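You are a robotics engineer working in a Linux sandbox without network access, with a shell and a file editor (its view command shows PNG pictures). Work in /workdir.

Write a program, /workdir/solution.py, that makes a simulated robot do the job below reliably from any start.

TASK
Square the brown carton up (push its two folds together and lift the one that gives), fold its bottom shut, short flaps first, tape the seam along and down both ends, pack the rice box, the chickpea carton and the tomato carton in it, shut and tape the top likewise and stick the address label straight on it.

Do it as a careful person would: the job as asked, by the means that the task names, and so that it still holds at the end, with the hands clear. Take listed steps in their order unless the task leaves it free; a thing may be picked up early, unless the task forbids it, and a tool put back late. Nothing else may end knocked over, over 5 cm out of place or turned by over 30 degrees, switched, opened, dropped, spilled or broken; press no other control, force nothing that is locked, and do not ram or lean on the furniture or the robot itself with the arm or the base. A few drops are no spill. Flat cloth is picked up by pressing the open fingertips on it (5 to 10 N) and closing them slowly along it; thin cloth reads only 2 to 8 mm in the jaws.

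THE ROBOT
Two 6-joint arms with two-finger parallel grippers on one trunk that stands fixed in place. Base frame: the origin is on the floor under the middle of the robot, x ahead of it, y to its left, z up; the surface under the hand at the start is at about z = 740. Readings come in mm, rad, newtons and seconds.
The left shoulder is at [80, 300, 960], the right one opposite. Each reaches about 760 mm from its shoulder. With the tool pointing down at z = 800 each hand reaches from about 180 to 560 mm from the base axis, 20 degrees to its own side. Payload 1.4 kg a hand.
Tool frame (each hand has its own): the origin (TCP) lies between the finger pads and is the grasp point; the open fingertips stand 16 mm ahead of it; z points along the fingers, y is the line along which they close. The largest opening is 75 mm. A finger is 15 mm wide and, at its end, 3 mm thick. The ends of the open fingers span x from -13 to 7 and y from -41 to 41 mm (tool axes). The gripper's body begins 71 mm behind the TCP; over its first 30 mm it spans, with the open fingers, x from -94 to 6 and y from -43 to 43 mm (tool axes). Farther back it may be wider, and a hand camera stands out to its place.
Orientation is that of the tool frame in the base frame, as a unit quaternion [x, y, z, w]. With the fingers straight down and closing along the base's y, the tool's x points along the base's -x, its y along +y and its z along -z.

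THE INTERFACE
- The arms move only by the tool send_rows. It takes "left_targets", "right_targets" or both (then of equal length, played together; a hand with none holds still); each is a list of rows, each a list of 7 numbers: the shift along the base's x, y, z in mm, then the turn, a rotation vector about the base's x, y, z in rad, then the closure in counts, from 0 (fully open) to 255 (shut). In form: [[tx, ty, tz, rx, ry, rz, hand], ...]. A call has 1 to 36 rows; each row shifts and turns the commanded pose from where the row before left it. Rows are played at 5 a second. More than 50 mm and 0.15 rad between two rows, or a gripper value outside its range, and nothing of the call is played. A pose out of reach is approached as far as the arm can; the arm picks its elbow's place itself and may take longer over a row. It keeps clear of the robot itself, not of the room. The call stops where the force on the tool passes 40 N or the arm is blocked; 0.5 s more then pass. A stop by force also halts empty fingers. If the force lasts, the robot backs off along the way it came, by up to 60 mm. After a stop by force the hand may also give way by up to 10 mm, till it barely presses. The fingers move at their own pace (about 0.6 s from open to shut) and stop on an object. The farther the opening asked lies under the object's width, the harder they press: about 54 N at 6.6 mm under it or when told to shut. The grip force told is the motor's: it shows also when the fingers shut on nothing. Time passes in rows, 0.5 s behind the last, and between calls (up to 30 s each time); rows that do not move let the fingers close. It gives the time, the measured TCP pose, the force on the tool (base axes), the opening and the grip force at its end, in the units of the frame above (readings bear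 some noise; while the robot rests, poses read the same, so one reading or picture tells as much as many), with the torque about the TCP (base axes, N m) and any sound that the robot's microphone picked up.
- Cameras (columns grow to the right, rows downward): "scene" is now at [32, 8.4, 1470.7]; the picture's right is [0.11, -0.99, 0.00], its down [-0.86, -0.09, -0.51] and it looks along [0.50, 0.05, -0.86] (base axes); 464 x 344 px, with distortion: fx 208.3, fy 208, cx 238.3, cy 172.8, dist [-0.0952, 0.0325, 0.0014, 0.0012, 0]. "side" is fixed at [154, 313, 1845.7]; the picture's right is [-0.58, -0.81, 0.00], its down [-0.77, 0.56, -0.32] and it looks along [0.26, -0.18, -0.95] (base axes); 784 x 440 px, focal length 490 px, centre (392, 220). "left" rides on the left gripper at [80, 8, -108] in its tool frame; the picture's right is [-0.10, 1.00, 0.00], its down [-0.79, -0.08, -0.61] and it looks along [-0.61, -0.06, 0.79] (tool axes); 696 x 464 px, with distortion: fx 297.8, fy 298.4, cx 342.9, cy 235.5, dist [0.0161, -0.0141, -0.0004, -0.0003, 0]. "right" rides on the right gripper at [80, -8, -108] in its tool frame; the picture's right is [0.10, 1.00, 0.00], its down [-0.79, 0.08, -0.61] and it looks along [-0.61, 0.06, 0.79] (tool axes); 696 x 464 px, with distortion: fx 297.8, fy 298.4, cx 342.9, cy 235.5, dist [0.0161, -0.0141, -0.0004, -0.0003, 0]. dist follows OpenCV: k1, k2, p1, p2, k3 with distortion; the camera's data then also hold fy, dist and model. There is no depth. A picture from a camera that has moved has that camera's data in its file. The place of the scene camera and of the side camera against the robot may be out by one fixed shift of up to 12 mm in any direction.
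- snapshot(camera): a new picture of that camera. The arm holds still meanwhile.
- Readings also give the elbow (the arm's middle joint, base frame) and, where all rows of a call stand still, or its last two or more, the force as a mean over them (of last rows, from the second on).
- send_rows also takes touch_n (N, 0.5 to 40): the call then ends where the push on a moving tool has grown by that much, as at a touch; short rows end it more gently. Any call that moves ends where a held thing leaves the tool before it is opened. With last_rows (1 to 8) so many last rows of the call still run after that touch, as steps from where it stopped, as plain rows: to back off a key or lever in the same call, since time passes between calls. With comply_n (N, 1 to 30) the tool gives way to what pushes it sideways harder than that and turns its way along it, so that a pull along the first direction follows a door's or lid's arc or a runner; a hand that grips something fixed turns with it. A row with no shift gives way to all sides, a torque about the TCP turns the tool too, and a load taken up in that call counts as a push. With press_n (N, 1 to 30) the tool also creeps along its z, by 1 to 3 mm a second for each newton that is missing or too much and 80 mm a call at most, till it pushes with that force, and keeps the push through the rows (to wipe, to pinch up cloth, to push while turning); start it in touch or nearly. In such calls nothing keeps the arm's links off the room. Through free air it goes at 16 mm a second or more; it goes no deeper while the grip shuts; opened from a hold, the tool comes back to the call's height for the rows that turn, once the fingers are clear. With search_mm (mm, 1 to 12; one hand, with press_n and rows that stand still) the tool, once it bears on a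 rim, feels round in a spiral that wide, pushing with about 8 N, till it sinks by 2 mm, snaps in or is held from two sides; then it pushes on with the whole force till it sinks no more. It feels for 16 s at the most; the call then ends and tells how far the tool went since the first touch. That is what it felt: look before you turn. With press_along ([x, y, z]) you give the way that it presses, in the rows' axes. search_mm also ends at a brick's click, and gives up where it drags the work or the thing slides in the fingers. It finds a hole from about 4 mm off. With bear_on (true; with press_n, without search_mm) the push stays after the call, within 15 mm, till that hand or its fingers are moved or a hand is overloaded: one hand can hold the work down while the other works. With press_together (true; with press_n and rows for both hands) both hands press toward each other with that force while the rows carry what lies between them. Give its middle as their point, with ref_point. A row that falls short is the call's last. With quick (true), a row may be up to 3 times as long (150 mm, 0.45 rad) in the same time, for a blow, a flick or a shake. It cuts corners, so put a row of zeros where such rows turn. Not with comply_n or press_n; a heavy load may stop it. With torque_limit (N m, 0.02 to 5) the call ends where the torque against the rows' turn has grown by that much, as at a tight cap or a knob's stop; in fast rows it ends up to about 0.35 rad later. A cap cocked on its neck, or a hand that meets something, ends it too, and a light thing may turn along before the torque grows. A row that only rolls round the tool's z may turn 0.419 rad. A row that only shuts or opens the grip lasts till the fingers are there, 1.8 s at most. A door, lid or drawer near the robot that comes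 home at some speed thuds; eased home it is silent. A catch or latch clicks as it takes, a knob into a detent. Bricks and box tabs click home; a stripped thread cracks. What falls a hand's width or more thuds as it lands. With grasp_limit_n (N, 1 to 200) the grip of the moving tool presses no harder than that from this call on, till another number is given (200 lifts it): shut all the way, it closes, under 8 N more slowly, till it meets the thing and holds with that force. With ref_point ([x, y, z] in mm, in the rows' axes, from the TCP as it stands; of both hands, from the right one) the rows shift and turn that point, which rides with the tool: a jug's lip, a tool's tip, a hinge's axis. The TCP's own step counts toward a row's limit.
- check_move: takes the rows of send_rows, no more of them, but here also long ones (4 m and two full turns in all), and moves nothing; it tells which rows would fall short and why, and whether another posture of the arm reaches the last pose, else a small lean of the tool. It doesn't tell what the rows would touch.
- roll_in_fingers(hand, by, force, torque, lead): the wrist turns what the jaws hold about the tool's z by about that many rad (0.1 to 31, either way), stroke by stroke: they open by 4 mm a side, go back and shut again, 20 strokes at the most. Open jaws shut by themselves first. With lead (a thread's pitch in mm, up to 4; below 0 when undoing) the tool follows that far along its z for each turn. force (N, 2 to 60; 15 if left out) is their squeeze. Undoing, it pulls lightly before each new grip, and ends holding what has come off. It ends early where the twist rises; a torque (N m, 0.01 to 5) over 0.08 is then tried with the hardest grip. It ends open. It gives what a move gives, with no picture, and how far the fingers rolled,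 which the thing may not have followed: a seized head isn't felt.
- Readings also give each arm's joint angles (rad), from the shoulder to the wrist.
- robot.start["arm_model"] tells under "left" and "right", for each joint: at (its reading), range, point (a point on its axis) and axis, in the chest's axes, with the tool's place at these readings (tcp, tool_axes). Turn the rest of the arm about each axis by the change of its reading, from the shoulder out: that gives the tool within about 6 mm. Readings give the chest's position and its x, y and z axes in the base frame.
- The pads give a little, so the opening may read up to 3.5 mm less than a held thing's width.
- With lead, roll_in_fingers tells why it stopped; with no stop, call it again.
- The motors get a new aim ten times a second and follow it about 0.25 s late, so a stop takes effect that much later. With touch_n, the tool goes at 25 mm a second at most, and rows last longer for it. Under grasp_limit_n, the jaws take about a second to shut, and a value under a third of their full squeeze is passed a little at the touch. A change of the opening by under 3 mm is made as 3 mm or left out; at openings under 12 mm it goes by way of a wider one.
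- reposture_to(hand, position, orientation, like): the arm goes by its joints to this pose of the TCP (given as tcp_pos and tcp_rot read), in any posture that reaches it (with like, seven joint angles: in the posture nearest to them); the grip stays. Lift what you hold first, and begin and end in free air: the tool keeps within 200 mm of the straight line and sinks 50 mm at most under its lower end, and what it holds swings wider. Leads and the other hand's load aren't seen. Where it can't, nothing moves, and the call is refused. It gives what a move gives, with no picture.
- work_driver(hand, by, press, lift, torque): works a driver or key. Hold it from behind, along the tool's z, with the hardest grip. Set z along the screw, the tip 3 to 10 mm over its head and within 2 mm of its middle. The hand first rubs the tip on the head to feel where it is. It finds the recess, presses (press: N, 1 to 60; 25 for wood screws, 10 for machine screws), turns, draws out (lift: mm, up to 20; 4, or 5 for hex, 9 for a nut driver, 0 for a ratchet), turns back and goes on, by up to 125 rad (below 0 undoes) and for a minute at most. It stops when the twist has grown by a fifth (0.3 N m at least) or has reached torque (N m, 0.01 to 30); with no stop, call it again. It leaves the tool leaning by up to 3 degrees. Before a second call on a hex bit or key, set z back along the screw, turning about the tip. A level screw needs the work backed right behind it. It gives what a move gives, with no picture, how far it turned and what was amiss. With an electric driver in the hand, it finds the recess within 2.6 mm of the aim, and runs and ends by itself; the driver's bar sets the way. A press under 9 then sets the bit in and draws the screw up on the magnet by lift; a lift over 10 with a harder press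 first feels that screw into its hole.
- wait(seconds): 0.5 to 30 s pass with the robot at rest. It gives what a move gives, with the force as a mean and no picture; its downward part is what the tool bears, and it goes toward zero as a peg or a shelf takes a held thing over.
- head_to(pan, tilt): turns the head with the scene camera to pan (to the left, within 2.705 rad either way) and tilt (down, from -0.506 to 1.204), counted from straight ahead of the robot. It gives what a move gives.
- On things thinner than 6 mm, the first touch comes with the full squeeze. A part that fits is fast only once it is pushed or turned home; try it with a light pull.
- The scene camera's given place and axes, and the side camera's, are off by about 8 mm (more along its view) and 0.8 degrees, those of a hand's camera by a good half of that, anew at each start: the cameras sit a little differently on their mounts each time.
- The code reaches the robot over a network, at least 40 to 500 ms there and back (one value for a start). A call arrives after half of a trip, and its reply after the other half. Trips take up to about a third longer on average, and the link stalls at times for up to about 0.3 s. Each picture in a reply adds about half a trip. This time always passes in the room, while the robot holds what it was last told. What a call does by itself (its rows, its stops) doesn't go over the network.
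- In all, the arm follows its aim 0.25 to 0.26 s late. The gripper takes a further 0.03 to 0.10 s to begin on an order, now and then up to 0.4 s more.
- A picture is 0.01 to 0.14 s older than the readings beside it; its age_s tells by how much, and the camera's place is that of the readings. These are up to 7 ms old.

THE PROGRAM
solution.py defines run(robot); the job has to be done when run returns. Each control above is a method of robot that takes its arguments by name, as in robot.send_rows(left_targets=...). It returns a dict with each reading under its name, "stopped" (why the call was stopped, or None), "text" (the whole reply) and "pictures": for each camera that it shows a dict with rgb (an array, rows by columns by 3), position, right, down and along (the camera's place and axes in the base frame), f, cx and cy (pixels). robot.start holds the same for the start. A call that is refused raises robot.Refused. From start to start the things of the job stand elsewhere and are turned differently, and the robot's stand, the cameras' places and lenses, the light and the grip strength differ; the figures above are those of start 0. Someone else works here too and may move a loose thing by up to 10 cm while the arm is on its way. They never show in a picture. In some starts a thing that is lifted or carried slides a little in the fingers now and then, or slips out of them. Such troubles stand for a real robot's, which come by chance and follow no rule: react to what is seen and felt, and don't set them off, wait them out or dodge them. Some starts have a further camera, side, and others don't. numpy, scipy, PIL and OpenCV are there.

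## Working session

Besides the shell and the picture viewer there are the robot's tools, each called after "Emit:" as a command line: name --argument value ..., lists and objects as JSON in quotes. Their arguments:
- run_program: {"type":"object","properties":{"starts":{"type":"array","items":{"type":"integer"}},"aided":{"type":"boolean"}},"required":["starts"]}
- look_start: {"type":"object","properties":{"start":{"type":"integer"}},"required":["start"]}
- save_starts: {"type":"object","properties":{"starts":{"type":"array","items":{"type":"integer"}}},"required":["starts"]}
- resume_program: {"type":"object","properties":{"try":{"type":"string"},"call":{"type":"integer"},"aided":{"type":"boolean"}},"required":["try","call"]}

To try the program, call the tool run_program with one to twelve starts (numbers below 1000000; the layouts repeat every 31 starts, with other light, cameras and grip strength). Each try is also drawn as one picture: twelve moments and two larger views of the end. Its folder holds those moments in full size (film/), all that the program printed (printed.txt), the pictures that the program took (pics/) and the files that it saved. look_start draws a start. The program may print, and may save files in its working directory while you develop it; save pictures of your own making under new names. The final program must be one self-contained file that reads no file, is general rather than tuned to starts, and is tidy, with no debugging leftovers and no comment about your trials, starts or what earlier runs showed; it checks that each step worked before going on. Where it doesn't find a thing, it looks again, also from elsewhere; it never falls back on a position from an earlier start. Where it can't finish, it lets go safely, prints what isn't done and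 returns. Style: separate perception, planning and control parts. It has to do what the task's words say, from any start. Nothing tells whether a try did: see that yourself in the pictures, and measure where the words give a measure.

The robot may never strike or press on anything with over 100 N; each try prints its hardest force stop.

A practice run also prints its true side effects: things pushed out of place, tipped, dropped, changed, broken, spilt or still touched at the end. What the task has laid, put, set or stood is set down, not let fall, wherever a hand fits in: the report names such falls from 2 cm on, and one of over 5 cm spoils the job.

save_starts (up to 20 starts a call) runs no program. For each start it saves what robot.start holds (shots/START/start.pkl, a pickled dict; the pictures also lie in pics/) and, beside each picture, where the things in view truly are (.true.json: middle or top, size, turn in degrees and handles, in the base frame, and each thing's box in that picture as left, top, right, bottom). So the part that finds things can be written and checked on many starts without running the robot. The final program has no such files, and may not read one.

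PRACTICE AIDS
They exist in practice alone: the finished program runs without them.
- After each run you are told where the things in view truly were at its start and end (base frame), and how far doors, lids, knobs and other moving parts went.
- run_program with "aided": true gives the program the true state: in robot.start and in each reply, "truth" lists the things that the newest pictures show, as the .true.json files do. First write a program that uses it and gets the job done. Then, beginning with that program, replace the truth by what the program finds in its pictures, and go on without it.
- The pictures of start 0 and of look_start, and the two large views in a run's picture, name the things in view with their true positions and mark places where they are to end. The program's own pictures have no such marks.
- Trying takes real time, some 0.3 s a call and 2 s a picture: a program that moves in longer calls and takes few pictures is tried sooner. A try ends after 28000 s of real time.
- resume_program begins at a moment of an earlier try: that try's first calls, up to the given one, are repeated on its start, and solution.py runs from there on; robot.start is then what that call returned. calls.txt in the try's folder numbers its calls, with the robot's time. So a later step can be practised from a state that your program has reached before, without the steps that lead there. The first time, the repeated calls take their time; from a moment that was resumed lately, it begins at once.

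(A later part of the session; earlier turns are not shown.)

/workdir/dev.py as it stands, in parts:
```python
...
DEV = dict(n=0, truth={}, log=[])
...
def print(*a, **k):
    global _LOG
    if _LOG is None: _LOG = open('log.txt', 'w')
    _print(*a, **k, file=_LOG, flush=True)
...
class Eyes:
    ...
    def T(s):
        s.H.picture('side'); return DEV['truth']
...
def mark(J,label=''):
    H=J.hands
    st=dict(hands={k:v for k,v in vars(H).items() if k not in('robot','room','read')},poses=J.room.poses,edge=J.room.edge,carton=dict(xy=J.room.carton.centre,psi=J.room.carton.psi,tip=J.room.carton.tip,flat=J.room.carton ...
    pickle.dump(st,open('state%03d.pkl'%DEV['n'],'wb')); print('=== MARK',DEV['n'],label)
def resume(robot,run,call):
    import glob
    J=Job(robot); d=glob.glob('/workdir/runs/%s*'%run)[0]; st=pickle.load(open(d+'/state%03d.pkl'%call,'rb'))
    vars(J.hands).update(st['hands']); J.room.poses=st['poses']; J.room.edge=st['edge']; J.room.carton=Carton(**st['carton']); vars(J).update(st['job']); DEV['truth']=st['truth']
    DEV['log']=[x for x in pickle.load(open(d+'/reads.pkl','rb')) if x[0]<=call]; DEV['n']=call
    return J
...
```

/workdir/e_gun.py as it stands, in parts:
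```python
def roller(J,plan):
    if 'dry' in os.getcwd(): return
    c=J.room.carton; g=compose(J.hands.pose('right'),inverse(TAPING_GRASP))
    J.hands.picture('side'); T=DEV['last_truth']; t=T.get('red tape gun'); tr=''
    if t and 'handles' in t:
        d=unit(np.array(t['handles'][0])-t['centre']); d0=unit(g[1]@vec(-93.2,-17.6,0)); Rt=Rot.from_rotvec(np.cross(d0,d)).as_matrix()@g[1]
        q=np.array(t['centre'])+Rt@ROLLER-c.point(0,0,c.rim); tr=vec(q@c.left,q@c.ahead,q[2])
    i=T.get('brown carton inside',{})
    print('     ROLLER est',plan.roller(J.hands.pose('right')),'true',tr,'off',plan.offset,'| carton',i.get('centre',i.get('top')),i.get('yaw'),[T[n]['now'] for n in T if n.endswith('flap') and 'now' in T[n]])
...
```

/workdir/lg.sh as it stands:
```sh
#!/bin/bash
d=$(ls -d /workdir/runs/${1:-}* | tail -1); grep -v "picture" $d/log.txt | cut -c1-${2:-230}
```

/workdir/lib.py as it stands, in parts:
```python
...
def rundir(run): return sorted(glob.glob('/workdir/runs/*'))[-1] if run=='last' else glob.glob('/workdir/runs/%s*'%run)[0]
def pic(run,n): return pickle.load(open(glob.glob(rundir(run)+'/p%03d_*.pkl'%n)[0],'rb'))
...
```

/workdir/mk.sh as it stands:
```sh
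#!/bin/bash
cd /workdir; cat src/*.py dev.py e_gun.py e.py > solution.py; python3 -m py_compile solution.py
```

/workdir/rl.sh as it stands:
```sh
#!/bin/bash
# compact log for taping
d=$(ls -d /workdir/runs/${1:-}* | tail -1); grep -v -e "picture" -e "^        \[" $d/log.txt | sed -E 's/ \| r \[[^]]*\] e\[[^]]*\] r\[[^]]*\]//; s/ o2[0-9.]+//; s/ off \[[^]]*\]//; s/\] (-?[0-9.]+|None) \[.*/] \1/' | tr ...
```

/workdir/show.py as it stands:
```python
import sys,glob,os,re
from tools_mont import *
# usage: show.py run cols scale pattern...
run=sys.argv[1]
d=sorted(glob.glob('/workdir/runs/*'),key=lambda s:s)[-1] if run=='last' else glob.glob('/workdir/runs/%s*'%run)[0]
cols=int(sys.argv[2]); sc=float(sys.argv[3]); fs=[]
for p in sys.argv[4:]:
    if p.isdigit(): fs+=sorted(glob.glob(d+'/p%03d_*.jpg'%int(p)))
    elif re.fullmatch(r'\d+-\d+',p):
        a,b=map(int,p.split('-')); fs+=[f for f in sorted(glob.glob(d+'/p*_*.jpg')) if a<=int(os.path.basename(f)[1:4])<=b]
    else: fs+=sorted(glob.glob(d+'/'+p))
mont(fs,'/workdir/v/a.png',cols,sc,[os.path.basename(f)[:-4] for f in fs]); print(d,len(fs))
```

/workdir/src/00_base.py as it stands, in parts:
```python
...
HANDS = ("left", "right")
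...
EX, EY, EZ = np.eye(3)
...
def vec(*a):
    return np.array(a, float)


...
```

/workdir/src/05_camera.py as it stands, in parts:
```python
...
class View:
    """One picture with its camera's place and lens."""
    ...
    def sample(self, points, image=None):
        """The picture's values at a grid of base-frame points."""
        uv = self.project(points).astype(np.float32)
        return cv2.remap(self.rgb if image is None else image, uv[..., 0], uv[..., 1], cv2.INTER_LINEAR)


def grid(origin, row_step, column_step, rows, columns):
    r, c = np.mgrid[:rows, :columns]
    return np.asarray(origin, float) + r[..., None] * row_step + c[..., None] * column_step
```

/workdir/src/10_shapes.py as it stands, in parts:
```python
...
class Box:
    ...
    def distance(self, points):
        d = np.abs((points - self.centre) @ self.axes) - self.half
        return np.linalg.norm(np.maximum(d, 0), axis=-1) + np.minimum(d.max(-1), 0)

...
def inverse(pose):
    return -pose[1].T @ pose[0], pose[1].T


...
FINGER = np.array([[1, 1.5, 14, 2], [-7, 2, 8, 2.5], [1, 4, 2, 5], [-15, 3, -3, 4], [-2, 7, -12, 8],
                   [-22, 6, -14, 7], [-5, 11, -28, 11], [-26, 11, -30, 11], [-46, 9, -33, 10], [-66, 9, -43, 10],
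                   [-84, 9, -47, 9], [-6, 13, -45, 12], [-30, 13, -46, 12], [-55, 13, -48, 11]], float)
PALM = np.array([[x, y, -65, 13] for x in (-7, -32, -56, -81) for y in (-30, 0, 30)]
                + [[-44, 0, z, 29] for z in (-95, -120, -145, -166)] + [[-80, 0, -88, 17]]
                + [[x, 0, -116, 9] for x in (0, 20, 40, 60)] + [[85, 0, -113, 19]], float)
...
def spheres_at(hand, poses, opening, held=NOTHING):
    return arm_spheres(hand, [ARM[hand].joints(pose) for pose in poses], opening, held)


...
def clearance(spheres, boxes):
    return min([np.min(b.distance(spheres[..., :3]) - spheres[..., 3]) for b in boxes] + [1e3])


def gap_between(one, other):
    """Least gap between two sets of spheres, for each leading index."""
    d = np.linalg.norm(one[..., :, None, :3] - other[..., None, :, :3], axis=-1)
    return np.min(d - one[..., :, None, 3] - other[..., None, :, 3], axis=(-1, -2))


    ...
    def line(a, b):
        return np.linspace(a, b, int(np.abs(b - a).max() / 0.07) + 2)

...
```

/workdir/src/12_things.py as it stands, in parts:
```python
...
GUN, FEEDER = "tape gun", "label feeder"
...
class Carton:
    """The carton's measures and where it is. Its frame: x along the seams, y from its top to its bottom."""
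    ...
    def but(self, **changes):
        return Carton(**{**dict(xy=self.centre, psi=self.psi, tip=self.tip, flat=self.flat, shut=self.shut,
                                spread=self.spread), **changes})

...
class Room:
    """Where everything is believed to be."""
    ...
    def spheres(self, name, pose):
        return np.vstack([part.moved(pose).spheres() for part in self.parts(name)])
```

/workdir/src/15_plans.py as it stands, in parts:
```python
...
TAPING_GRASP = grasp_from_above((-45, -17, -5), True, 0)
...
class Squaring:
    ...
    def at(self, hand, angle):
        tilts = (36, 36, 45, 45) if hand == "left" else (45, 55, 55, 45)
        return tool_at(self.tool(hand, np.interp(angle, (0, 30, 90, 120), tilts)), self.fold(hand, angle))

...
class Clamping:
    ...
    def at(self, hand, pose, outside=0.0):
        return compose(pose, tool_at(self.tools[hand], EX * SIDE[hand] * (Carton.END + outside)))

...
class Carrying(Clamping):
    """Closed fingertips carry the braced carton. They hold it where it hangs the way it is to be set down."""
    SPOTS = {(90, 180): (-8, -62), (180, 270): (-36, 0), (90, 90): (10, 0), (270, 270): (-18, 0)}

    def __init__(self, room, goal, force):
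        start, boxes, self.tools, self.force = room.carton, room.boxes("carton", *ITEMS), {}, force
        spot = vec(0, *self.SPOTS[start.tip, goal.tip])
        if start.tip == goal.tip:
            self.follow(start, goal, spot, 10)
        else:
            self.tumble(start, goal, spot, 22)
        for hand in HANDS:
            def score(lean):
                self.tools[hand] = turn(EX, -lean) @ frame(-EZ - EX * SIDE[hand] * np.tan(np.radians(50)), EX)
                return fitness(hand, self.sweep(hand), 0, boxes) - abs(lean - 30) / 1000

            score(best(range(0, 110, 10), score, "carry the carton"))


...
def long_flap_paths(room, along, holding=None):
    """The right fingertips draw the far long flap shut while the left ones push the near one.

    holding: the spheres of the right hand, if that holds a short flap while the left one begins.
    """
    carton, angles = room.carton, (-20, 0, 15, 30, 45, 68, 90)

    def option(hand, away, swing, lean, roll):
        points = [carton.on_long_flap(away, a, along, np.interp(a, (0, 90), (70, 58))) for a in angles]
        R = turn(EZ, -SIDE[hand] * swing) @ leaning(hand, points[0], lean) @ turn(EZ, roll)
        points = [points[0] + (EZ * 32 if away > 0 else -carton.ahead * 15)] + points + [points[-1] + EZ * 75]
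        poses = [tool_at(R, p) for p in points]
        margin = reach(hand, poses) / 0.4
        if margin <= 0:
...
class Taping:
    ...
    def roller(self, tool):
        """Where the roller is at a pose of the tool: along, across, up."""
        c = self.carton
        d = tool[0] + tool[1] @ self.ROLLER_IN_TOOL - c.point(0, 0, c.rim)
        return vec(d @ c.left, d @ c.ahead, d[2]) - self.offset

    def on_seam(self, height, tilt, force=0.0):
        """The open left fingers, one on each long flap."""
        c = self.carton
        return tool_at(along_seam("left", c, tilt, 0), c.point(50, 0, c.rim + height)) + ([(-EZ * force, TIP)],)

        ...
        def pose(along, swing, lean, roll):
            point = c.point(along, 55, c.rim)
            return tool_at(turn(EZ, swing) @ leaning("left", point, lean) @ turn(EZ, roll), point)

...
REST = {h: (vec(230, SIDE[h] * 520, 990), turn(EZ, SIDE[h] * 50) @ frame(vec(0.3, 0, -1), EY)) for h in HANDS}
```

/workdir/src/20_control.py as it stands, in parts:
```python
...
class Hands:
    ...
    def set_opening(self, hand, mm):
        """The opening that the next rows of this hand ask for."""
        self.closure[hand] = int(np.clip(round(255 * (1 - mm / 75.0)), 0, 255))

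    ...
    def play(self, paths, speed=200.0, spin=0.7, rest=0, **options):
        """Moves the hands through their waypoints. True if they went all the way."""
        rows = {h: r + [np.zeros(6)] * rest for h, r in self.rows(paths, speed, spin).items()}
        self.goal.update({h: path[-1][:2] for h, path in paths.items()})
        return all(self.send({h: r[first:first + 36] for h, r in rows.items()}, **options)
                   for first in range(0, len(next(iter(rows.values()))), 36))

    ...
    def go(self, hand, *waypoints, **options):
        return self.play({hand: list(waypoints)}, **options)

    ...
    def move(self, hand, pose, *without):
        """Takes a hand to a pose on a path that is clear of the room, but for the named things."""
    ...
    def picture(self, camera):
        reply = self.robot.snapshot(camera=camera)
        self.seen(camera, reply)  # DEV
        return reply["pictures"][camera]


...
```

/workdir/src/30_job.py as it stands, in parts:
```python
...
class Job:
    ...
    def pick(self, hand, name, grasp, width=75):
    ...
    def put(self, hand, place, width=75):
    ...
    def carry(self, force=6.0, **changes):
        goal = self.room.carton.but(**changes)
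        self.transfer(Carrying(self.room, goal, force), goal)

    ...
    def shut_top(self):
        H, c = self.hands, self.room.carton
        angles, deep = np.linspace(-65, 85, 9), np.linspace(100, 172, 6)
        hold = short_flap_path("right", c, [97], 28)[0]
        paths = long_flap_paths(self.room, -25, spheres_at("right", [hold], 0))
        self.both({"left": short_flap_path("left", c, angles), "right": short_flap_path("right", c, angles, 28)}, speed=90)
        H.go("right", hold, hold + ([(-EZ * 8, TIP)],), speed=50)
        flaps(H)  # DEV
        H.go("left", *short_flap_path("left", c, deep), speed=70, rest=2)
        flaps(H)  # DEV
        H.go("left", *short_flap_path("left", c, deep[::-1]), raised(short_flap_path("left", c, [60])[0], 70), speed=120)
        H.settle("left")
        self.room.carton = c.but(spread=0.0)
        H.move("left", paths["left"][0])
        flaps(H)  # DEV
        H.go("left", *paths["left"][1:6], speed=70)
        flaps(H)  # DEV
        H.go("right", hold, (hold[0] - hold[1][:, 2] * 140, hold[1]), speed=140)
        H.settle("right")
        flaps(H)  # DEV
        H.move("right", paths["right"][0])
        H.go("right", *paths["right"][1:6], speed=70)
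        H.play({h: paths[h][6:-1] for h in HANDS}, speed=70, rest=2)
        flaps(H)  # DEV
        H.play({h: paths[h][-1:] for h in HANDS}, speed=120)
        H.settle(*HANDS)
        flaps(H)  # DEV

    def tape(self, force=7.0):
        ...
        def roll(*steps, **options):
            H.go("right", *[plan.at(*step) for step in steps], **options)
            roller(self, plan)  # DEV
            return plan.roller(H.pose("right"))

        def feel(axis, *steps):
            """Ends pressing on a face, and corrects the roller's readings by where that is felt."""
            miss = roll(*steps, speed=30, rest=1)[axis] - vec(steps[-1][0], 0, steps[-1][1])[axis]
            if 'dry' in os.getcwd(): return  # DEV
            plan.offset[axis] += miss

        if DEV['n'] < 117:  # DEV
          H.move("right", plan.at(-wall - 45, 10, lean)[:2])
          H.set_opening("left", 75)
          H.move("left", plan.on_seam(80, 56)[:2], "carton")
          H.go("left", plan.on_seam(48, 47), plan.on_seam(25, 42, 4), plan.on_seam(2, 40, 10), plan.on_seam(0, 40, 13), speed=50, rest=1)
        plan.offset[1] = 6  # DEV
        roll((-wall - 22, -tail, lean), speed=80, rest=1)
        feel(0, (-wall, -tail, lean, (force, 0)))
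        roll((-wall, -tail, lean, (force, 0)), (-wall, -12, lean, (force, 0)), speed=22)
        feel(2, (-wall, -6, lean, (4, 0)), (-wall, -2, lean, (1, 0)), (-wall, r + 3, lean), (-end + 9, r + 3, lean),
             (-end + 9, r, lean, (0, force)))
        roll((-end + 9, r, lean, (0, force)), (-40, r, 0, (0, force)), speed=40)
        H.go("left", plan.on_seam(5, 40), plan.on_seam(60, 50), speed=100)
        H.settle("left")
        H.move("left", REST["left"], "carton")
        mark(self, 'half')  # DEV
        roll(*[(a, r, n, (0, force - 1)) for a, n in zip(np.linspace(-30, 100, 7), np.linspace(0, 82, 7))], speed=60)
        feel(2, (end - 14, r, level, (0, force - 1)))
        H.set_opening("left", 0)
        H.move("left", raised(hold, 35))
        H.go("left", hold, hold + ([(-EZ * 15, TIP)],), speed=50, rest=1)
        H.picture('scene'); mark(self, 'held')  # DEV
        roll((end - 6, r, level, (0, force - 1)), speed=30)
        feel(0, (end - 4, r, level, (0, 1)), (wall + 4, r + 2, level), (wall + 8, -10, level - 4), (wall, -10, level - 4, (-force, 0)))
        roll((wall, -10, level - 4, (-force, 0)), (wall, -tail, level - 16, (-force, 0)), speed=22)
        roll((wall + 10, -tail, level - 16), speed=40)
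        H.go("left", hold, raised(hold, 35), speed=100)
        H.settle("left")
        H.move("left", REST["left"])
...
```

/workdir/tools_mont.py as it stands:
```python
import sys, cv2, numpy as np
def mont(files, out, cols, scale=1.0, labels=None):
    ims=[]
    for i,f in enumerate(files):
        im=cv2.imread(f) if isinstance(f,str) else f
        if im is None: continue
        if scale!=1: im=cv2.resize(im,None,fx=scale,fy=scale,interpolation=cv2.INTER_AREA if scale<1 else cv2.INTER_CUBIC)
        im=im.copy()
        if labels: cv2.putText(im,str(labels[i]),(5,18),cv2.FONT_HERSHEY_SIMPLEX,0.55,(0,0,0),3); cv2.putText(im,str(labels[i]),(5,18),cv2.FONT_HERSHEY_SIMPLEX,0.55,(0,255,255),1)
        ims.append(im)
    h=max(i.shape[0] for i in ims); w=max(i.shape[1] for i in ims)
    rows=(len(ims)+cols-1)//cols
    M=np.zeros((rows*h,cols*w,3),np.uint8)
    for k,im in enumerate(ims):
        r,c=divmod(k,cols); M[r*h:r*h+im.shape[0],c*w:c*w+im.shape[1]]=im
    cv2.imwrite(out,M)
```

```bash
cd /workdir; ./lg.sh 052 170 | grep -v -e best | sed -E 's/bbf=[0-9]+ |fbf=[0-9]+ |[lr]bf=[0-9]+ |[blr]w=[0-9]+ //g; s/ [blr]\[ ?[0-9]+ +-?[0-9]+ +792\]//g; s/ r\[-?[01] -?[01] -?[01]\]//g' | tr '\n' '~' | sed 's/~        /  /g' | tr '~' '\n' | sed -E 's/ +/ /g' | cut -c1-190
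```

```text
195 t387.5 | l [472 184 821] e[0.5 0.4 1.8] F[1 0 0] o0.0 
196 t391.5 | r [460 -164 821] e[1.1 -0.6 1.4] F[0 0 1] o0.0 
197 t392.8 | l [471 154 821] e[-0. -0.1 -0.7] F[0 0 0] o0.0 | r [461 -134 821] e[-2.1 0.6 -0.9] F[-1 0 1] o0.0 
198 t397.8 | l [452 132 813] e[0. 0. 0.] F[0 6 3] o0.0 | r [450 -131 811] e[0. 0. 0.] F[-2 -7 3] o0.0 
 btf=1 ltf=1 rtf=0 | inside [453 2 748] y-91 t | [540 1 792]90
200 t399.9 | l [446 174 821] e[-7. -9. 2.8] r[-3 2 -1] F[0 0 0] o0.0 | r [446 -174 821] e[-4.8 9.4 4.2] r[3 1 2] F[-1 1 0] o0.0 
 btf=1 ltf=1 rtf=0 | inside [445 2 748] y-91 t | [532 2 792]90
 btf=1 ltf=1 rtf=0 | inside [445 2 748] y-91 t | 
 carton 270 [445. -1. 794.] 89.0 was [450. 0. 794.] 90
203 t404.1 | l [443 91 965] e[1.2 -0.3 2.2] F[1 -1 0] o0.0 
204 t407.8 | r [439 -93 965] e[0.7 0. 1.2] F[-2 0 -1] o0.0 
205 t411.0 | l [444 183 867] e[-2.1 -8.4 3.4] r[-2 0 0] F[-2 -2 4] o0.0 | r [438 -185 867] e[1.8 9.3 5. ] r[3 -1 0] F[-1 3 4] o0.0 
 btf=1 ftf=-1 ltf=-79 rtf=-77 | inside [445 1 748] y-91 t | [532 0 792]90
207 t412.7 | l [444 169 967] e[-1.1 0. -2.9] F[0 -1 -1] o0.0 | r [438 -171 967] e[-1.3 -0.4 -1. ] F[1 0 -1] o0.0 
 btf=1 ftf=-1 ltf=-39 rtf=-38 | inside [445 1 748] y-91 t | [532 0 792]90
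=== MARK 208 spread
209 t415.9 | l [381 338 849] e[0.6 -0.9 3.5] F[-1 0 -1] o74.6 
211 t417.6 | l [381 338 774] e[-0.5 1. -0.3] F[0 0 0] o74.6 
212 t420.6 | l [381 338 774] e[-1.2 0.9 -1.6] F[1 0 0] o55.9 
213 t421.8 | l [384 338 846] e[-3.2 1.1 -4.2] F[0 -1 -4] o55.9 
 btf=1 ftf=-1 ltf=-39 rtf=-38 | inside [445 1 748] y-91 t | 
 carton 270 [445. -2. 794.] 89.0 was [445. -1. 794.] 89.0
215 t427.2 | l [449 188 963] e[-0.4 2. -3.1] F[-2 0 -3] o55.9 
216 t431.5 | l [487 -37 802] e[-4.6 2. -2.2] F[1 0 -3] o55.9 
 btf=1 ftf=-1 ltf=-39 rtf=-38 | rice[485 -28 784]-91/12 [532 0 792]90
218 t433.1 | l [482 -35 788] e[0. 0. 0.] F[1 -2 1] o55.9 TOUCH1l
 btf=1 ftf=-1 ltf=-39 rtf=-38 | rice[485 -28 772]-91/12 [532 0 792]90
220 t434.8 | l [482 -35 788] e[0.4 0. 0.1] F[0 1 0] o63.9 
 btf=1 ftf=-1 ltf=-39 rtf=-38 | rice[487 -28 767]-92/0 [532 0 792]90
222 t437.6 | l [446 49 946] e[0. -0.4 -2.1] F[3 -1 0] o63.9 
 btf=1 ftf=-1 ltf=-39 rtf=-38 | inside [445 1 748] y-91 t | rice[487 -28 767]-92/0 [532 0 792]90
=== MARK 223 rice box
224 t441.0 | l [540 340 851] e[0.3 0.1 2.4] F[0 0 1] o74.9 
226 t442.8 | l [538 338 776] e[0.1 0.4 -0. ] F[-1 1 1] o74.9 
227 t445.5 | l [538 338 776] e[-0.3 0.9 -1.5] F[1 0 0] o56.5 
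228 t446.9 | l [540 338 848] e[-1.4 0.8 -3.3] F[3 0 -3] o56.3 
 btf=1 ftf=-1 ltf=-39 rtf=-38 | inside [445 1 748] y-91 t | 
 carton 270 [445. -2. 794.] 89.0 was [445. -2. 794.] 89.0
230 t450.1 | l [449 187 965] e[-0.3 1.2 -1.4] F[0 0 -3] o56.3 
231 t454.3 | l [405 -35 803] e[1.1 0.9 -2.7] F[0 -1 -3] o56.3 
 btf=1 ftf=-1 ltf=-39 rtf=-38 | rice[487 -28 767]-92/0 chic[405 -29 786]89/13 [532 0 792]90
233 t456.1 | l [408 -35 787] e[0. 0. 0.] F[0 -1 2] o56.3 TOUCH1l
 btf=1 ftf=-2 ltf=-39 rtf=-38 | rice[487 -28 767]-92/0 chic[407 -30 774]89/13 [532 0 792]90
235 t457.8 | l [408 -35 787] e[-1. -0.2 -0.5] F[1 -1 0] o64.3 
 btf=1 ftf=-1 ltf=-39 rtf=-38 | rice[487 -28 767]-92/0 chic[405 -29 768]91/3 [532 0 792]90
237 t460.9 | l [446 48 948] e[-0.3 -0.3 -1.7] F[3 -2 1] o64.3 
 btf=1 ftf=-1 ltf=-39 rtf=-38 | inside [445 1 748] y-91 t | rice[487 -28 767]-92/0 chic[405 -29 768]91/3 [532 0 792]90
239 t465.9 | l [230 520 990] e[-0.6 0.6 0.7] F[1 1 1] o64.3 
=== MARK 239 chickpea carton
240 t469.8 | r [341 -545 847] e[1.1 0.1 1.8] F[0 -1 0] o74.7 
242 t471.5 | r [341 -545 772] e[-0. 0. -0.6] F[0 0 0] o74.7 
243 t474.5 | r [341 -545 772] e[-1.9 0.4 -2.3] F[0 -1 1] o54.0 
244 t475.7 | r [342 -545 843] e[-1.4 0.1 -3.9] F[-2 0 -3] o54.0 
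 ltf=-39 rtf=-38 | inside [445 1 748] y-91 t | 
 carton 270 [445. 1. 794.] 89.0 was [445. -2. 794.] 89.0
246 t481.8 | r [443 -179 971] e[-0.1 -0.6 -1.7] F[2 0 -1] o54.0 
247 t485.5 | r [446 -20 835] e[-1.7 1.1 -1.5] F[1 1 -2] o53.9 
 btf=1 ftf=-1 ltf=-39 rtf=-38 | rice[487 -28 767]-92/0 chic[405 -29 768]91/3 toma[444 -36 818]-93/7 [532 0 792]90
249 t486.9 | r [445 -20 826] e[0. 0. 0.] F[-1 -1 -2] o53.9 TOUCH1r
 btf=1 ftf=-1 ltf=-39 rtf=-38 | rice[487 -28 767]-92/0 chic[405 -30 768]91/1 toma[444 -36 812]-93/5 [532 0 792]90
251 t488.7 | r [445 -20 826] e[0.4 1.1 0.5] F[-1 -1 0] o61.9 
 btf=1 ftf=-1 ltf=-39 rtf=-38 | rice[487 -28 767]-92/0 chic[405 -29 768]91/2 toma[443 -33 808]-93/2 [532 0 792]90
253 t490.8 | r [444 -39 954] e[0.5 1. -1.9] F[0 0 0] o61.9 
 btf=1 ftf=-1 ltf=-39 rtf=-38 | rice[487 -28 767]-92/0 chic[405 -29 768]91/2 toma[443 -33 808]-93/2 [532 0 792]90
255 t495.9 | r [230 -520 990] e[0.2 0.7 0.9] F[0 0 0] o61.9 
=== MARK 255 tomato carton
 ltf=-39 rtf=-38 | 
 carton 270 [445. 1. 794.] 89.0 was [445. 1. 794.] 89.0
257 t502.1 | l [447 189 875] e[-0. -0. -0.3] F[0 0 1] o0.0 
258 t507.4 | r [469 -187 875] e[-0.6 -0.6 1.3] F[-3 1 0] o0.0 
259 t511.5 | l [444 72 858] e[1.8 1. 3.3] F[-2 2 5] o0.0 | r [471 -70 858] e[3.1 2.4 3.9] F[1 0 4] o0.0 
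260 t512.9 | r [461 -80 834] e[11.5 18.6 18.5] r[6 -3 2] F[0 1 12] o0.0 
 btf=0 ftf=-1 ltf=90 rtf=97 | rice[487 -28 767]-92/0 chic[405 -29 768]91/2 toma[443 -33 808]-93/2 [532 0 792]90
262 t515.8 | l [444 113 797] e[3.2 -12.7 1.7] r[-3 -1 -1] F[0 -2 2] o0.0 
 btf=0 ftf=-1 ltf=170 rtf=97 | rice[487 -28 767]-92/0 chic[405 -29 768]91/2 toma[443 -33 808]-93/2 [532 0 792]90
264 t519.2 | l [445 81 951] e[-0.8 0.6 -0.5] F[0 -1 0] o0.0 
265 t522.8 | l [313 -14 922] e[-0.7 -1.5 2.3] F[-1 1 -1] o0.0 
 btf=0 ftf=-1 ltf=93 rtf=97 | rice[487 -28 767]-92/0 chic[405 -29 768]91/2 toma[443 -33 808]-93/2 [532 0 792]90
267 t525.5 | l [397 -15 901] e[-13.7 -5.8 -8.6] r[-1 3 -3] F[-9 0 4] o0.0 
 btf=53 ftf=-1 ltf=93 rtf=97 | rice[487 -28 767]-92/0 chic[405 -29 768]91/2 toma[443 -33 808]-93/2 [532 0 792]90
269 t527.5 | r [461 -161 952] e[1.1 -0.2 -1.9] F[0 0 0] o0.0 
 btf=44 ftf=-1 ltf=93 rtf=88 | rice[501 -30 767]-94/0 chic[418 -28 768]89/2 toma[456 -33 808]-95/2 [547 -5 792]90
271 t529.9 | r [549 -38 952] e[0.5 0.8 1.6] F[1 1 1] o0.0 
272 t532.7 | r [480 -36 900] e[20. 3.3 16.9] r[2 -7 0] F[4 -1 4] o0.0 
273 t534.5 | l [409 -16 856] e[5.3 -7.8 10.3] r[-2 -2 -1] F[-3 -1 5] o0.0 | r [467 -36 854] e[8.7 7.3 14.3] r[2 -4 1] F[0 0 7] o0.0 
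 btf=89 ftf=90 ltf=93 rtf=89 | rice[501 -31 767]-94/0 chic[419 -28 768]89/2 toma[457 -34 808]-95/2 [547 -5 792]90
275 t536.1 | l [409 -16 931] e[0. -0.1 -2.9] F[0 0 0] o0.0 | r [467 -36 929] e[-2.8 -0.4 -1.7] F[0 0 -1] o0.0 
 btf=45 ftf=46 ltf=93 rtf=88 | rice[501 -31 767]-94/0 chic[419 -28 768]89/2 toma[457 -34 808]-95/2 [547 -5 792]90
=== MARK 276 shut
```

```bash
cd /workdir; python3 - <<'E'
s=open('src/30_job.py').read()
a=s.index("        if DEV['n'] < 117:"); b=s.index("        roll((-wall - 22")
s=s[:a]+'''        H.move("right", plan.at(-wall - 45, 10, lean)[:2])
        H.set_opening("left", 75)
        H.move("left", plan.on_seam(80, 56)[:2], "carton")
        H.go("left", plan.on_seam(48, 47), plan.on_seam(25, 42, 4), plan.on_seam(2, 40, 10), plan.on_seam(0, 40, 13), speed=50, rest=1)
        roll((-wall - 12, r + 12, lean), speed=80, rest=1)
        self.eyes.find_roller(plan, "left")
        mark(self, 'ready')  # DEV
        roll((-wall - 22, 0, lean), speed=80)
'''+s[b:]
s=s.replace('''        mark(self, 'half')  # DEV
        roll(*[(a, r, n, (0, force - 1)) for a, n in zip(np.linspace(-30, 100, 7), np.linspace(0, 82, 7))], speed=60)
''','''        mark(self, 'half')  # DEV
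        for along, nose in ((20, 35), (70, 68)):
            self.eyes.find_roller(plan, "scene")
            roll((along, r, nose, (0, force - 1)), speed=60)
        self.eyes.find_roller(plan, "scene")
''')
s=s.replace('''        H.go("left", *paths["left"][1:6], speed=70)
''','''        H.go("left", *paths["left"][1:6], paths["left"][4], speed=70)
''').replace('''        H.go("right", *paths["right"][1:6], speed=70)
        H.play({h: paths[h][6:-1] for h in HANDS}''','''        H.go("right", *paths["right"][1:5], speed=70)
        H.play({h: paths[h][5:-1] for h in HANDS}''')
open('src/30_job.py','w').write(s)
s=open('src/15_plans.py').read()
s=s.replace("(-20, 0, 15, 30, 45, 68, 90)","(-26, 0, 18, 34, 52, 70, 90)")
open('src/15_plans.py','w').write(s)
s=open('e_gun.py').read()
s=s.replace("; tr=vec(q@c.left,q@c.ahead,q[2])","; tr=DEV['tr']=vec(q@c.left,q@c.ahead,q[2])").replace("t=T.get('red tape gun'); tr=''","t=T.get('red tape gun'); tr=DEV['tr']=''")
s+='''def _find_roller(s,plan,cam):
    if 'dry' in os.getcwd(): return
    s.H.picture(cam)
    if len(DEV['tr']): plan.offset[1]+=plan.roller(s.H.pose('right'))[1]-DEV['tr'][1]
Eyes.find_roller=_find_roller
'''
open('e_gun.py','w').write(s)
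E
cat > e.py <<'E'
def exp(robot):
    J=resume(robot,'052_start20',276); H=J.hands; room=J.room
    J.eyes.find_carton(); room.carton=room.carton.but(shut=2)
    J.carry(10,xy=(455,-72),psi=105)
    for h in HANDS: H.move(h,REST[h])
    H.picture('scene'); J.eyes.find_carton(); mark(J,'shifted')
    home=room.poses[GUN]
    J.pick('right',GUN,TAPING_GRASP,60); mark(J,'gun')
    J.tape(); mark(J,'cut')
    J.put('right',home,60)
    H.move('right',REST['right']); H.picture('scene'); J.eyes.find_carton(); mark(J,'taped')
    J.carry(10,xy=(450,20),psi=90)
    for h in HANDS: H.move(h,REST[h])
    H.picture('scene'); J.eyes.find_carton(); mark(J,'back')
E
sed -i 's/(270, 270): (-18, 0)/(270, 270): (-10, 0)/' src/15_plans.py
./mk.sh; python3 dry.py 20 052_start20 276 | cut -c1-200
```

```text
    best carry the carton 1.0 30
    best carry the carton 1.0 30
=== MARK 286 shifted
=== MARK 290 gun
    best steady the carton 0.92 (88, -40, 0, 32, 90)
=== MARK 294 ready
=== MARK 302 half
=== MARK 308 held
=== MARK 314 down
=== MARK 315 cut
=== MARK 323 taped
    best carry the carton 1.0 30
    best carry the carton 1.0 30
=== MARK 333 back
calls 57 t 684.4000000000002
```

Emit:
resume_program --try "052_start20" --call 276 --aided true

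```text
start 20: the program ran to its end; ended at 701 s after 81 calls; force stops 0; side effects: none; picture: runs/053_start20/film.png
truly, at the start (base frame, mm): brown carton middle [498.0, -26.0, 742.0], turned -85.0 degrees; rice box middle [381.0, 338.0, 760.0], turned 3.0 degrees; brown carton inside top [454.0, -30.0, 828.0], turned -85.0 degrees; chickpea carton middle [424.0, 209.0, 761.0], turned 163.0 degrees; tomato carton middle [335.0, -531.0, 759.0], turned 114.0 degrees; address label middle [658.0, 221.0, 815.0], turned -88.0 degrees; brown carton back bottom flap middle [419.0, -203.0, 752.0], turned to 0.0 degrees (shut 90.0, open 0.0); brown carton front bottom flap middle [405.0, -34.0, 742.0], turned to 0.0 degrees (shut 90.0, open 0.0); brown carton left bottom flap middle [406.0, 2.0, 749.0], turned to 0.0 degrees (shut 90.0, open 0.0); brown carton back wall middle [512.0, -195.0, 752.0], turned to 178.0 degrees (shut 90.0, open 0.0); brown carton left wall middle [496.0, 9.0, 749.0], turned to 2.0 degrees (shut 90.0, open 0.0); brown carton left top flap middle [585.0, 16.0, 749.0], turned to 0.0 degrees (shut 90.0, open 0.0); brown carton back top flap middle [606.0, -188.0, 752.0], turned to 0.0 degrees (shut 90.0, open 0.0); label feeder middle [684.0, 222.0, 777.0], turned -88.0 degrees; brown carton front top flap middle [592.0, -19.0, 742.0], turned to 0.0 degrees (shut 90.0, open 0.0); red tape gun middle [556.0, -405.0, 769.0], turned 7.0 degrees
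truly, at the end (base frame, mm): brown carton middle [540.0, 20.0, 792.0], turned -91.0 degrees; tomato carton middle [451.0, -13.0, 808.0], turned -93.0 degrees; address label middle [658.0, 221.0, 815.0], turned -88.0 degrees
truly, parts that move: brown carton back bottom flap turns from 90 (shut) to 0 (open) degrees: 0 at the start, 0 to 90.2 on the way, 90 at the end; brown carton front bottom flap turns from 90 (shut) to 0 (open) degrees: 0 at the start, 0 to 90.1 on the way, 90 at the end; brown carton left bottom flap turns from 90 (shut) to 0 (open) degrees: 0 at the start, 0 to 89.9 on the way, 89.7 at the end; brown carton back wall turns from 90 (shut) to 0 (open) degrees: 178 at the start, 92.2 to 178 on the way, 92.2 at the end; brown carton left wall turns from 90 (shut) to 0 (open) degrees: 2 at the start, 2 to 87.8 on the way, 87.8 at the end; brown carton left top flap turns from 90 (shut) to 0 (open) degrees: 0 at the start, -79.1 to 170.2 on the way, 93 at the end; brown carton back top flap turns from 90 (shut) to 0 (open) degrees: 0 at the start, 0 to 89.8 on the way, 89.8 at the end; brown carton front top flap turns from 90 (shut) to 0 (open) degrees: 0 at the start, -2 to 90.3 on the way, 90.2 at the end
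```

```bash
cd /workdir; ./rl.sh 053 190 | grep -v -e best -e '^ *btf' -e '^ *bbf' | sed -E 's/ r\[-?[01] -?[01] -?[01]\]//g'
```

```text
 carton 270 [461. -2.5 794. ] 87.0 was [445. 1. 794.] 89.0
278 t542.9 | l [466 171 813] e[1.2 1.6 1.1] F[0 0 -1] o0.0 
279 t546.1 F[-2 0 1] o0.0 
280 t547.8 | l [464 141 813] e[-0.5 0.2 -0.9] F[-1 -1 0] o0.0 F[0 0 0] o0.0 
281 t552.8 | l [414 50 796] e[0. 0. 0.] F[-4 11 5] o0.0 F[2 -8 1] o0.0 
 rice[509 -86 767]-76/0 chic[ 430 -109 768]107/2 toma[ 468 -103 808]-77/2 [545 -47 792]90 b[378 -97 792] l[431 46 792] r[ 492 -190 792]
283 t555.2 | l [406 95 813] e[0. -17.2 13.3] r[-4 -1 -3] F[-1 0 0] o0.0 F[-2 1 0] o0.0 
 rice[505 -85 767]-76/0 chic[ 426 -109 768]107/2 toma[ 465 -103 808]-77/2 [541 -46 792]90 b[375 -97 792] l[426 46 792] r[ 489 -189 792]
285 t561.2 | l [230 520 990] e[-0.8 -0.2 -0.3] F[0 1 0] o0.0 
286 t564.8 F[0 1 -1] o0.0 
 | 
 carton 270 [455. -72. 794.] 105.0 was [455. -72. 794.] 105
=== MARK 288 shifted
289 t568.7 F[-2 1 0] o60.0 
291 t570.5 F[-1 1 1] o60.0 
292 t572.5 F[-3 0 2] 
293 t574.0 F[3 -2 -5] 
=== MARK 293 gun
294 t581.4 F[1 -1 -6] 
295 t586.2 | l [439 -11 938] e[-1.4 0.9 1.4] F[1 -1 1] o74.6 
296 t589.6 | l [421 7 839] e[19.2 -20.9 24.2] r[-7 -5 -2] F[-3 2 20] o74.0 
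297 t591.1 F[1 -1 -4] est [-145.2 1.7 25.3] true [-143.7 -5.9 35.7] | carton None None [93.0, 90.3, 88.6, 90.0]
=== MARK 299 ready
300 t592.4 F[-1 0 -3] est [-156.1 0. 0.7] true [-152.8 0.8 12.7] | carton None None [93.0, 90.3, 88.6, 90.0]
302 t594.1 F[0 -1 -3] est [-154.8 0.2 -49. ] true [-151.2 -0.3 -34.7] | carton None None [93.0, 90.3, 88.6, 90.0]
304 t596.9 F[3 -9 -5] heard: rip est [-130.9 1.8 -46.8] true [-136.3 1.1 -36.3] | carton None None [93.0, 90.3, 88.6, 90.0]
306 t599.9 F[1 1 -4] heard: rip est [-93.3 -11.7 -0.2] true [-90.5 -13.1 12. ] | carton None None [93.0, 90.3, 88.7, 90.0]
308 t605.0 F[0 -1 0] est [-117. -8.6 -0.8] true [-111.3 -9.7 12.4] | carton None None [93.0, 90.3, 89.1, 90.0]
310 t609.5 F[-1 -1 5] heard: rip, rip, rip est [-42.5 3.8 15.1] true [-41.8 4.3 9. ] | carton None None [93.0, 90.3, 89.6, 90.0]
312 t611.3 | l [439 -12 919] e[1.7 0.8 -1.1] F[2 -1 1] o74.6 
313 t616.1 | l [230 520 990] e[0.7 -0.4 0. ] F[0 1 1] o74.6 
=== MARK 313 half
315 t619.9 F[0 -1 3] heard: rip, rip, rip est [20. 0. 15.1] true [13.1 6.5 9.3] | carton None None [93.0, 90.3, 89.7, 90.0]
318 t623.3 F[0 -2 4] heard: rip, rip est [68.2 -5.1 13.1] true [63.2 1.3 9.1] | carton None None [93.0, 90.3, 89.7, 90.0]
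321 t627.4 F[0 -2 3] heard: rip, rip est [108. -4.4 14.9] true [105.6 -0.2 7.3] | carton None None [93.0, 90.3, 89.7, 90.0]
323 t633.4 | l [511 -92 897] e[-0.5 0.6 0.3] F[-2 2 0] o0.0 
324 t636.2 | l [478 -69 823] e[30.6 -21.6 36.9] r[-5 -9 -1] F[-2 1 19] o0.0 
=== MARK 325 held
326 t637.4 F[0 -3 3] est [116.7 -3.7 11.7] true [114.4 1. 7.4] | carton None None [90.2, 90.0, 89.8, 93.0]
328 t641.0 F[-2 9 -4] the right forearm leant on something, up to 7 N ; heard: rip est [133.6 -4. -7.1] true [135.4 -1. -13. ] | carton None None [90.3, 90.0, 89.8, 93.0]
330 t642.7 F[-2 10 -5] the right forearm leant on something, up to 8 N ; heard: rip est [136.2 -0.4 -43.9] true [136. 2.6 -50.6] | carton None None [90.3, 90.0, 89.8, 93.0]
332 t644.4 F[-1 1 -3] est [147.9 -0.3 -48.4] true [141.9 2. -55.8] | carton None None [90.3, 90.0, 89.8, 93.0]
334 t646.1 | l [511 -92 897] e[-0.4 -0.1 -0.8] F[-1 0 -2] o0.0 
335 t651.8 | l [230 520 990] e[1. 0.1 2. ] F[0 1 0] o0.0 
=== MARK 335 down
336 t654.6 F[1 1 -6] heard: snap est [198.2 -0.6 70. ] true [189.6 -7.8 62. ] | carton None None [93.0, 90.3, 89.8, 90.0]
=== MARK 337 cut
338 t661.8 F[-2 1 -1] o0.0 heard: thud ; stopped in row 25 (right hand): the held thing left the tool; the commanded pose is now the measured one
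339 t665.0 F[-3 1 -1] o0.0 
340 t666.2 F[2 -2 0] o0.0 
341 t667.9 F[-1 0 -1] o0.0 TOUCH1r
342 t669.7 F[-3 2 7] o59.4 
343 t670.9 F[-2 2 0] o60.0 
344 t674.6 F[2 -2 1] o60.0 
 | 
 carton 270 [455. -72. 794.] 105.0 was [455. -72. 794.] 105.0
=== MARK 346 taped
347 t680.5 | l [406 95 813] e[-1.1 1.2 -0.5] F[0 0 0] o0.0 
348 t684.1 F[-2 0 0] o0.0 
349 t685.3 | l [414 66 813] e[-0.1 -1.1 1. ] F[0 0 0] o0.0 F[2 -2 0] o0.0 
350 t690.4 | l [458 148 804] e[0. 0. 0.] F[-2 10 5] o0.0 F[0 -11 5] o0.0 
 toma[458 -14 808]-93/2 [547 19 792]90 b[373 16 792] l[462 139 792]
352 t692.7 | l [446 194 813] e[-6.4 -13.6 4.7] r[-4 1 -2] F[0 0 -1] o0.0 F[0 0 -1] o0.0 
 toma[451 -13 808]-93/2 [540 20 792]90 b[366 18 792] l[456 141 792] r[ 450 -103 792]
354 t696.5 | l [230 520 990] e[0.1 0.7 1. ] F[1 0 0] o0.0 
355 t700.6 F[-1 1 -1] o0.0 
 | 
 carton 270 [450. 20. 794.] 89.0 was [450. 20. 794.] 90
=== MARK 357 back
```

```bash
cd /workdir; ls runs/053_start20/ | grep -e scene.jpg -e left.jpg | tr '\n' ' '; cat > t20.py <<'E'
from lib import *
L={x[0]:x for x in pickle.load(open('runs/053_start20/reads.pkl','rb'))}
c=Carton((455,-72),105,270,shut=2); room=Room(); held=room.spheres(GUN,inverse(TAPING_GRASP))
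P=lambda o,h:(np.array(o[h+'_tcp_pos']),Rot.from_quat(o[h+'_tcp_rot']).as_matrix())
for n in (321,326,328,330,332,336,338):
    o=L[n][1]; s=spheres_at('right',[P(o,'right')],24,held)[0]; l=spheres_at('left',[P(o,'left')],0)[0]
    arm=s[-9:]
    print(n,P(o,'right')[0].astype(int),np.round(o['right_joint angles'],1),'carton',np.round(c.box.distance(arm[:,:3])-arm[:,3]).astype(int),'low',int((s[:,2]-s[:,3]).min()),int((arm[:,2]-arm[:,3]).min()),'left',int(gap_between(arm,l)))
E
python3 t20.py; python3 show.py 053 3 0.8 298 325 345
```

```text
p287_scene.jpg p299_left.jpg p314_scene.jpg p317_scene.jpg p320_scene.jpg p325_scene.jpg p345_scene.jpg p356_scene.jpg 321 [377 211 901] [ 1.3  1.2  0.   1.3 -0.9  2.6 -1.5] carton [219 229 198 159 160 173 196 223 256] low 851 861 left 193
326 [375 219 903] [ 1.3  1.2  0.   1.3 -0.9  2.6 -1.5] carton [227 237 205 165 164 175 196 222 254] low 851 863 left 80
328 [373 233 897] [ 1.3  1.3  0.   1.1 -0.8  2.6 -1.5] carton [238 247 216 174 168 174 191 214 244] low 833 860 left 85
330 [374 222 890] [ 1.3  1.2  0.   1.3 -0.9  2.6 -1.3] carton [225 236 204 164 164 176 198 225 257] low 797 865 left 79
332 [372 230 892] [ 1.3  1.2  0.   1.2 -0.9  2.6 -1.3] carton [233 243 211 170 168 177 197 222 252] low 793 865 left 80
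336 [ 395  148 1109] [ 1.2  0.4  0.   1.6 -0.4  2.5 -0.3] carton [343 364 334 290 307 329 352 374 397] low 911 1108 left 167
338 [ 573 -458 1029] [-0.4  0.6  0.   1.   1.   1.6  1.2] carton [420 437 432 414 393 377 367 360 359] low 947 1131 left 582
/workdir/runs/053_start20 3
```

View /workdir/v/a.png

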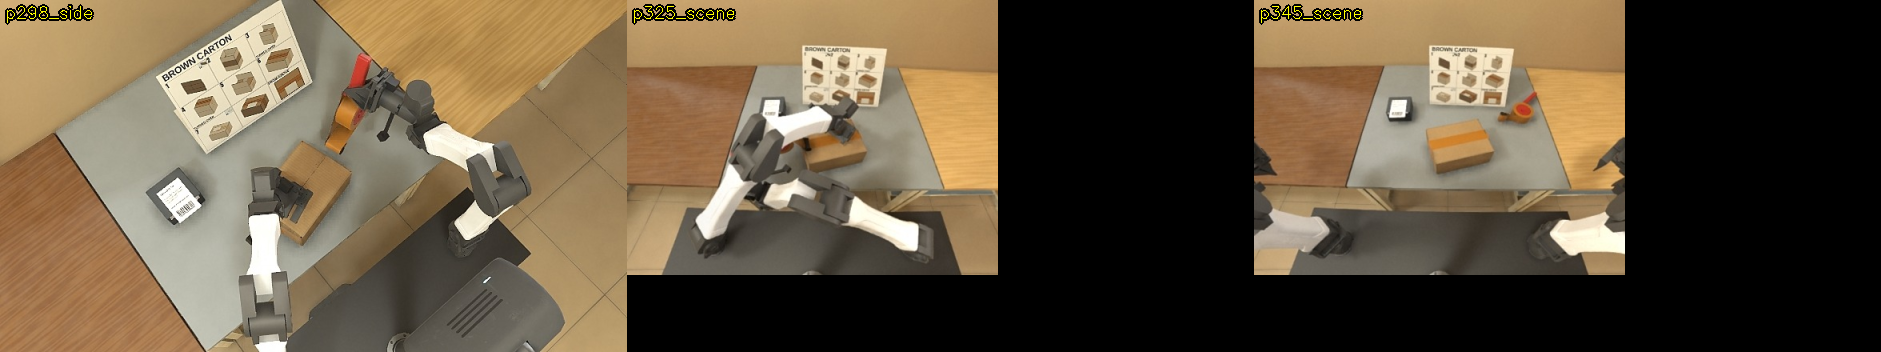

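```bash
cd /workdir; cat > t20.py <<'E'
from lib import *
room=Room(); held=room.spheres(GUN,inverse(TAPING_GRASP))
P=lambda o,h:(np.array(o[h+'_tcp_pos']),Rot.from_quat(o[h+'_tcp_rot']).as_matrix())
for run,ns in (('053',(321,326,328,330,332)),('045',range(136,146))):
  L={x[0]:x for x in pickle.load(open(rundir(run)+'/reads.pkl','rb'))}
  for n in ns:
    if n not in L: continue
    o=L[n][1]; s=spheres_at('right',[P(o,'right')],24,held)[0]; arm=s[-9:]; hand=s[:2*len(FINGER)+len(PALM)]
    print(run,n,np.round(o['right_joint angles'],2).tolist(),'cam-fore',int(gap_between(hand[-5:],arm[3:])),'fixed',[int(clearance(arm,[b])) for b in Room.FIXED],[int(clearance(hand,[b])) for b in Room.FIXED],arm[[1,3,8],:3].astype(int).tolist())
E
python3 t20.py; grep -h "leant" runs/*/log.txt | wc -l; grep -l leant runs/*/log.txt; ls runs/053_start20/film | head -20
```

```text
053 321 [1.3, 1.18, 0.0, 1.31, -0.91, 2.62, -1.54] cam-fore 36 fixed [121, 20, 49, 62, 162] [118, 51, 218, 66, 368] [[205, 214, 970], [185, 143, 903], [131, -46, 1061]]
053 326 [1.3, 1.2, 0.0, 1.26, -0.88, 2.63, -1.54] cam-fore 35 fixed [124, 19, 47, 58, 162] [120, 50, 222, 62, 375] [[203, 222, 973], [183, 150, 905], [130, -43, 1056]]
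053 328 [1.31, 1.25, 0.0, 1.15, -0.83, 2.64, -1.46] cam-fore 34 fixed [121, 16, 45, 53, 164] [115, 47, 232, 57, 386] [[201, 236, 969], [182, 165, 902], [128, -37, 1042]]
053 330 [1.3, 1.18, 0.0, 1.29, -0.87, 2.6, -1.27] cam-fore 39 fixed [126, 20, 47, 58, 162] [110, 50, 219, 63, 378] [[203, 220, 973], [183, 147, 907], [130, -45, 1061]]
053 332 [1.31, 1.21, 0.0, 1.22, -0.85, 2.61, -1.25] cam-fore 38 fixed [126, 19, 46, 54, 163] [108, 49, 225, 59, 386] [[201, 227, 974], [181, 155, 907], [128, -42, 1053]]
045 137 [1.24, 1.06, 0.0, 1.36, -0.84, 2.57, -1.73] cam-fore 39 fixed [162, 62, 61, 90, 158] [155, 94, 229, 95, 372] [[231, 203, 1012], [207, 133, 944], [140, -62, 1088]]
045 139 [1.26, 1.13, 0.0, 1.24, -0.78, 2.6, -1.67] cam-fore 37 fixed [155, 55, 57, 81, 159] [147, 86, 238, 86, 384] [[227, 222, 1004], [204, 150, 937], [139, -53, 1071]]
045 141 [1.25, 1.1, 0.0, 1.3, -0.81, 2.56, -1.5] cam-fore 39 fixed [157, 58, 59, 86, 159] [152, 89, 233, 90, 379] [[230, 212, 1006], [206, 140, 939], [140, -58, 1080]]
045 143 [1.26, 1.12, 0.0, 1.25, -0.79, 2.57, -1.46] cam-fore 39 fixed [160, 58, 57, 82, 159] [154, 89, 237, 86, 385] [[227, 219, 1009], [204, 148, 942], [138, -55, 1075]]
045 145 [1.26, 1.12, 0.0, 1.25, -0.79, 2.57, -1.46] cam-fore 39 fixed [159, 58, 57, 82, 159] [154, 89, 237, 86, 385] [[227, 219, 1009], [204, 148, 941], [138, -54, 1075]]
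3
runs/030_start20/log.txt
runs/053_start20/log.txt
00_384s.png
01_427s.png
02_450s.png
03_502s.png
04_529s.png
05_565s.png
06_597s.png
07_620s.png
08_624s.png
09_671s.png
10_675s.png
11_701s.png
```

```bash
cd /workdir; grep leant runs/030_start20/log.txt | cut -c1-250; cat > t20.py <<'E'
from lib import *
a=View(pic('053',356)['pic']); b=View(pic('053',357)['pic'])
ims=[]
for v in (a,b):
  for z in (875,895):
    G=grid((260,500,z),-EX*2,-EY*2,130,500); im=v.sample(G).copy()
    for x in (130,150,170): cv2.line(im,(0,(260-x)//2),(12,(260-x)//2),(255,0,0)); cv2.line(im,(245,(260-x)//2),(255,(260-x)//2),(255,0,0))
    ims.append(im)
cv2.imwrite('v/a.png',np.vstack([np.hstack(ims[:2]),np.hstack(ims[2:])])[:,:,::-1])
E
python3 t20.py
```

```text
 87 t128.9 | l [454 210 835] e[0. 0. 0.] r[0 0 0] F[0 1 0] o75.0 | r [446 -159 835] e[0. 0. 0.] r[0 0 0] F[1 1 1] o74.8 the left forearm leant on something, up to 28 N ; stopped in row 6 (left hand): the arm was blocked; the commanded pose is now the
```

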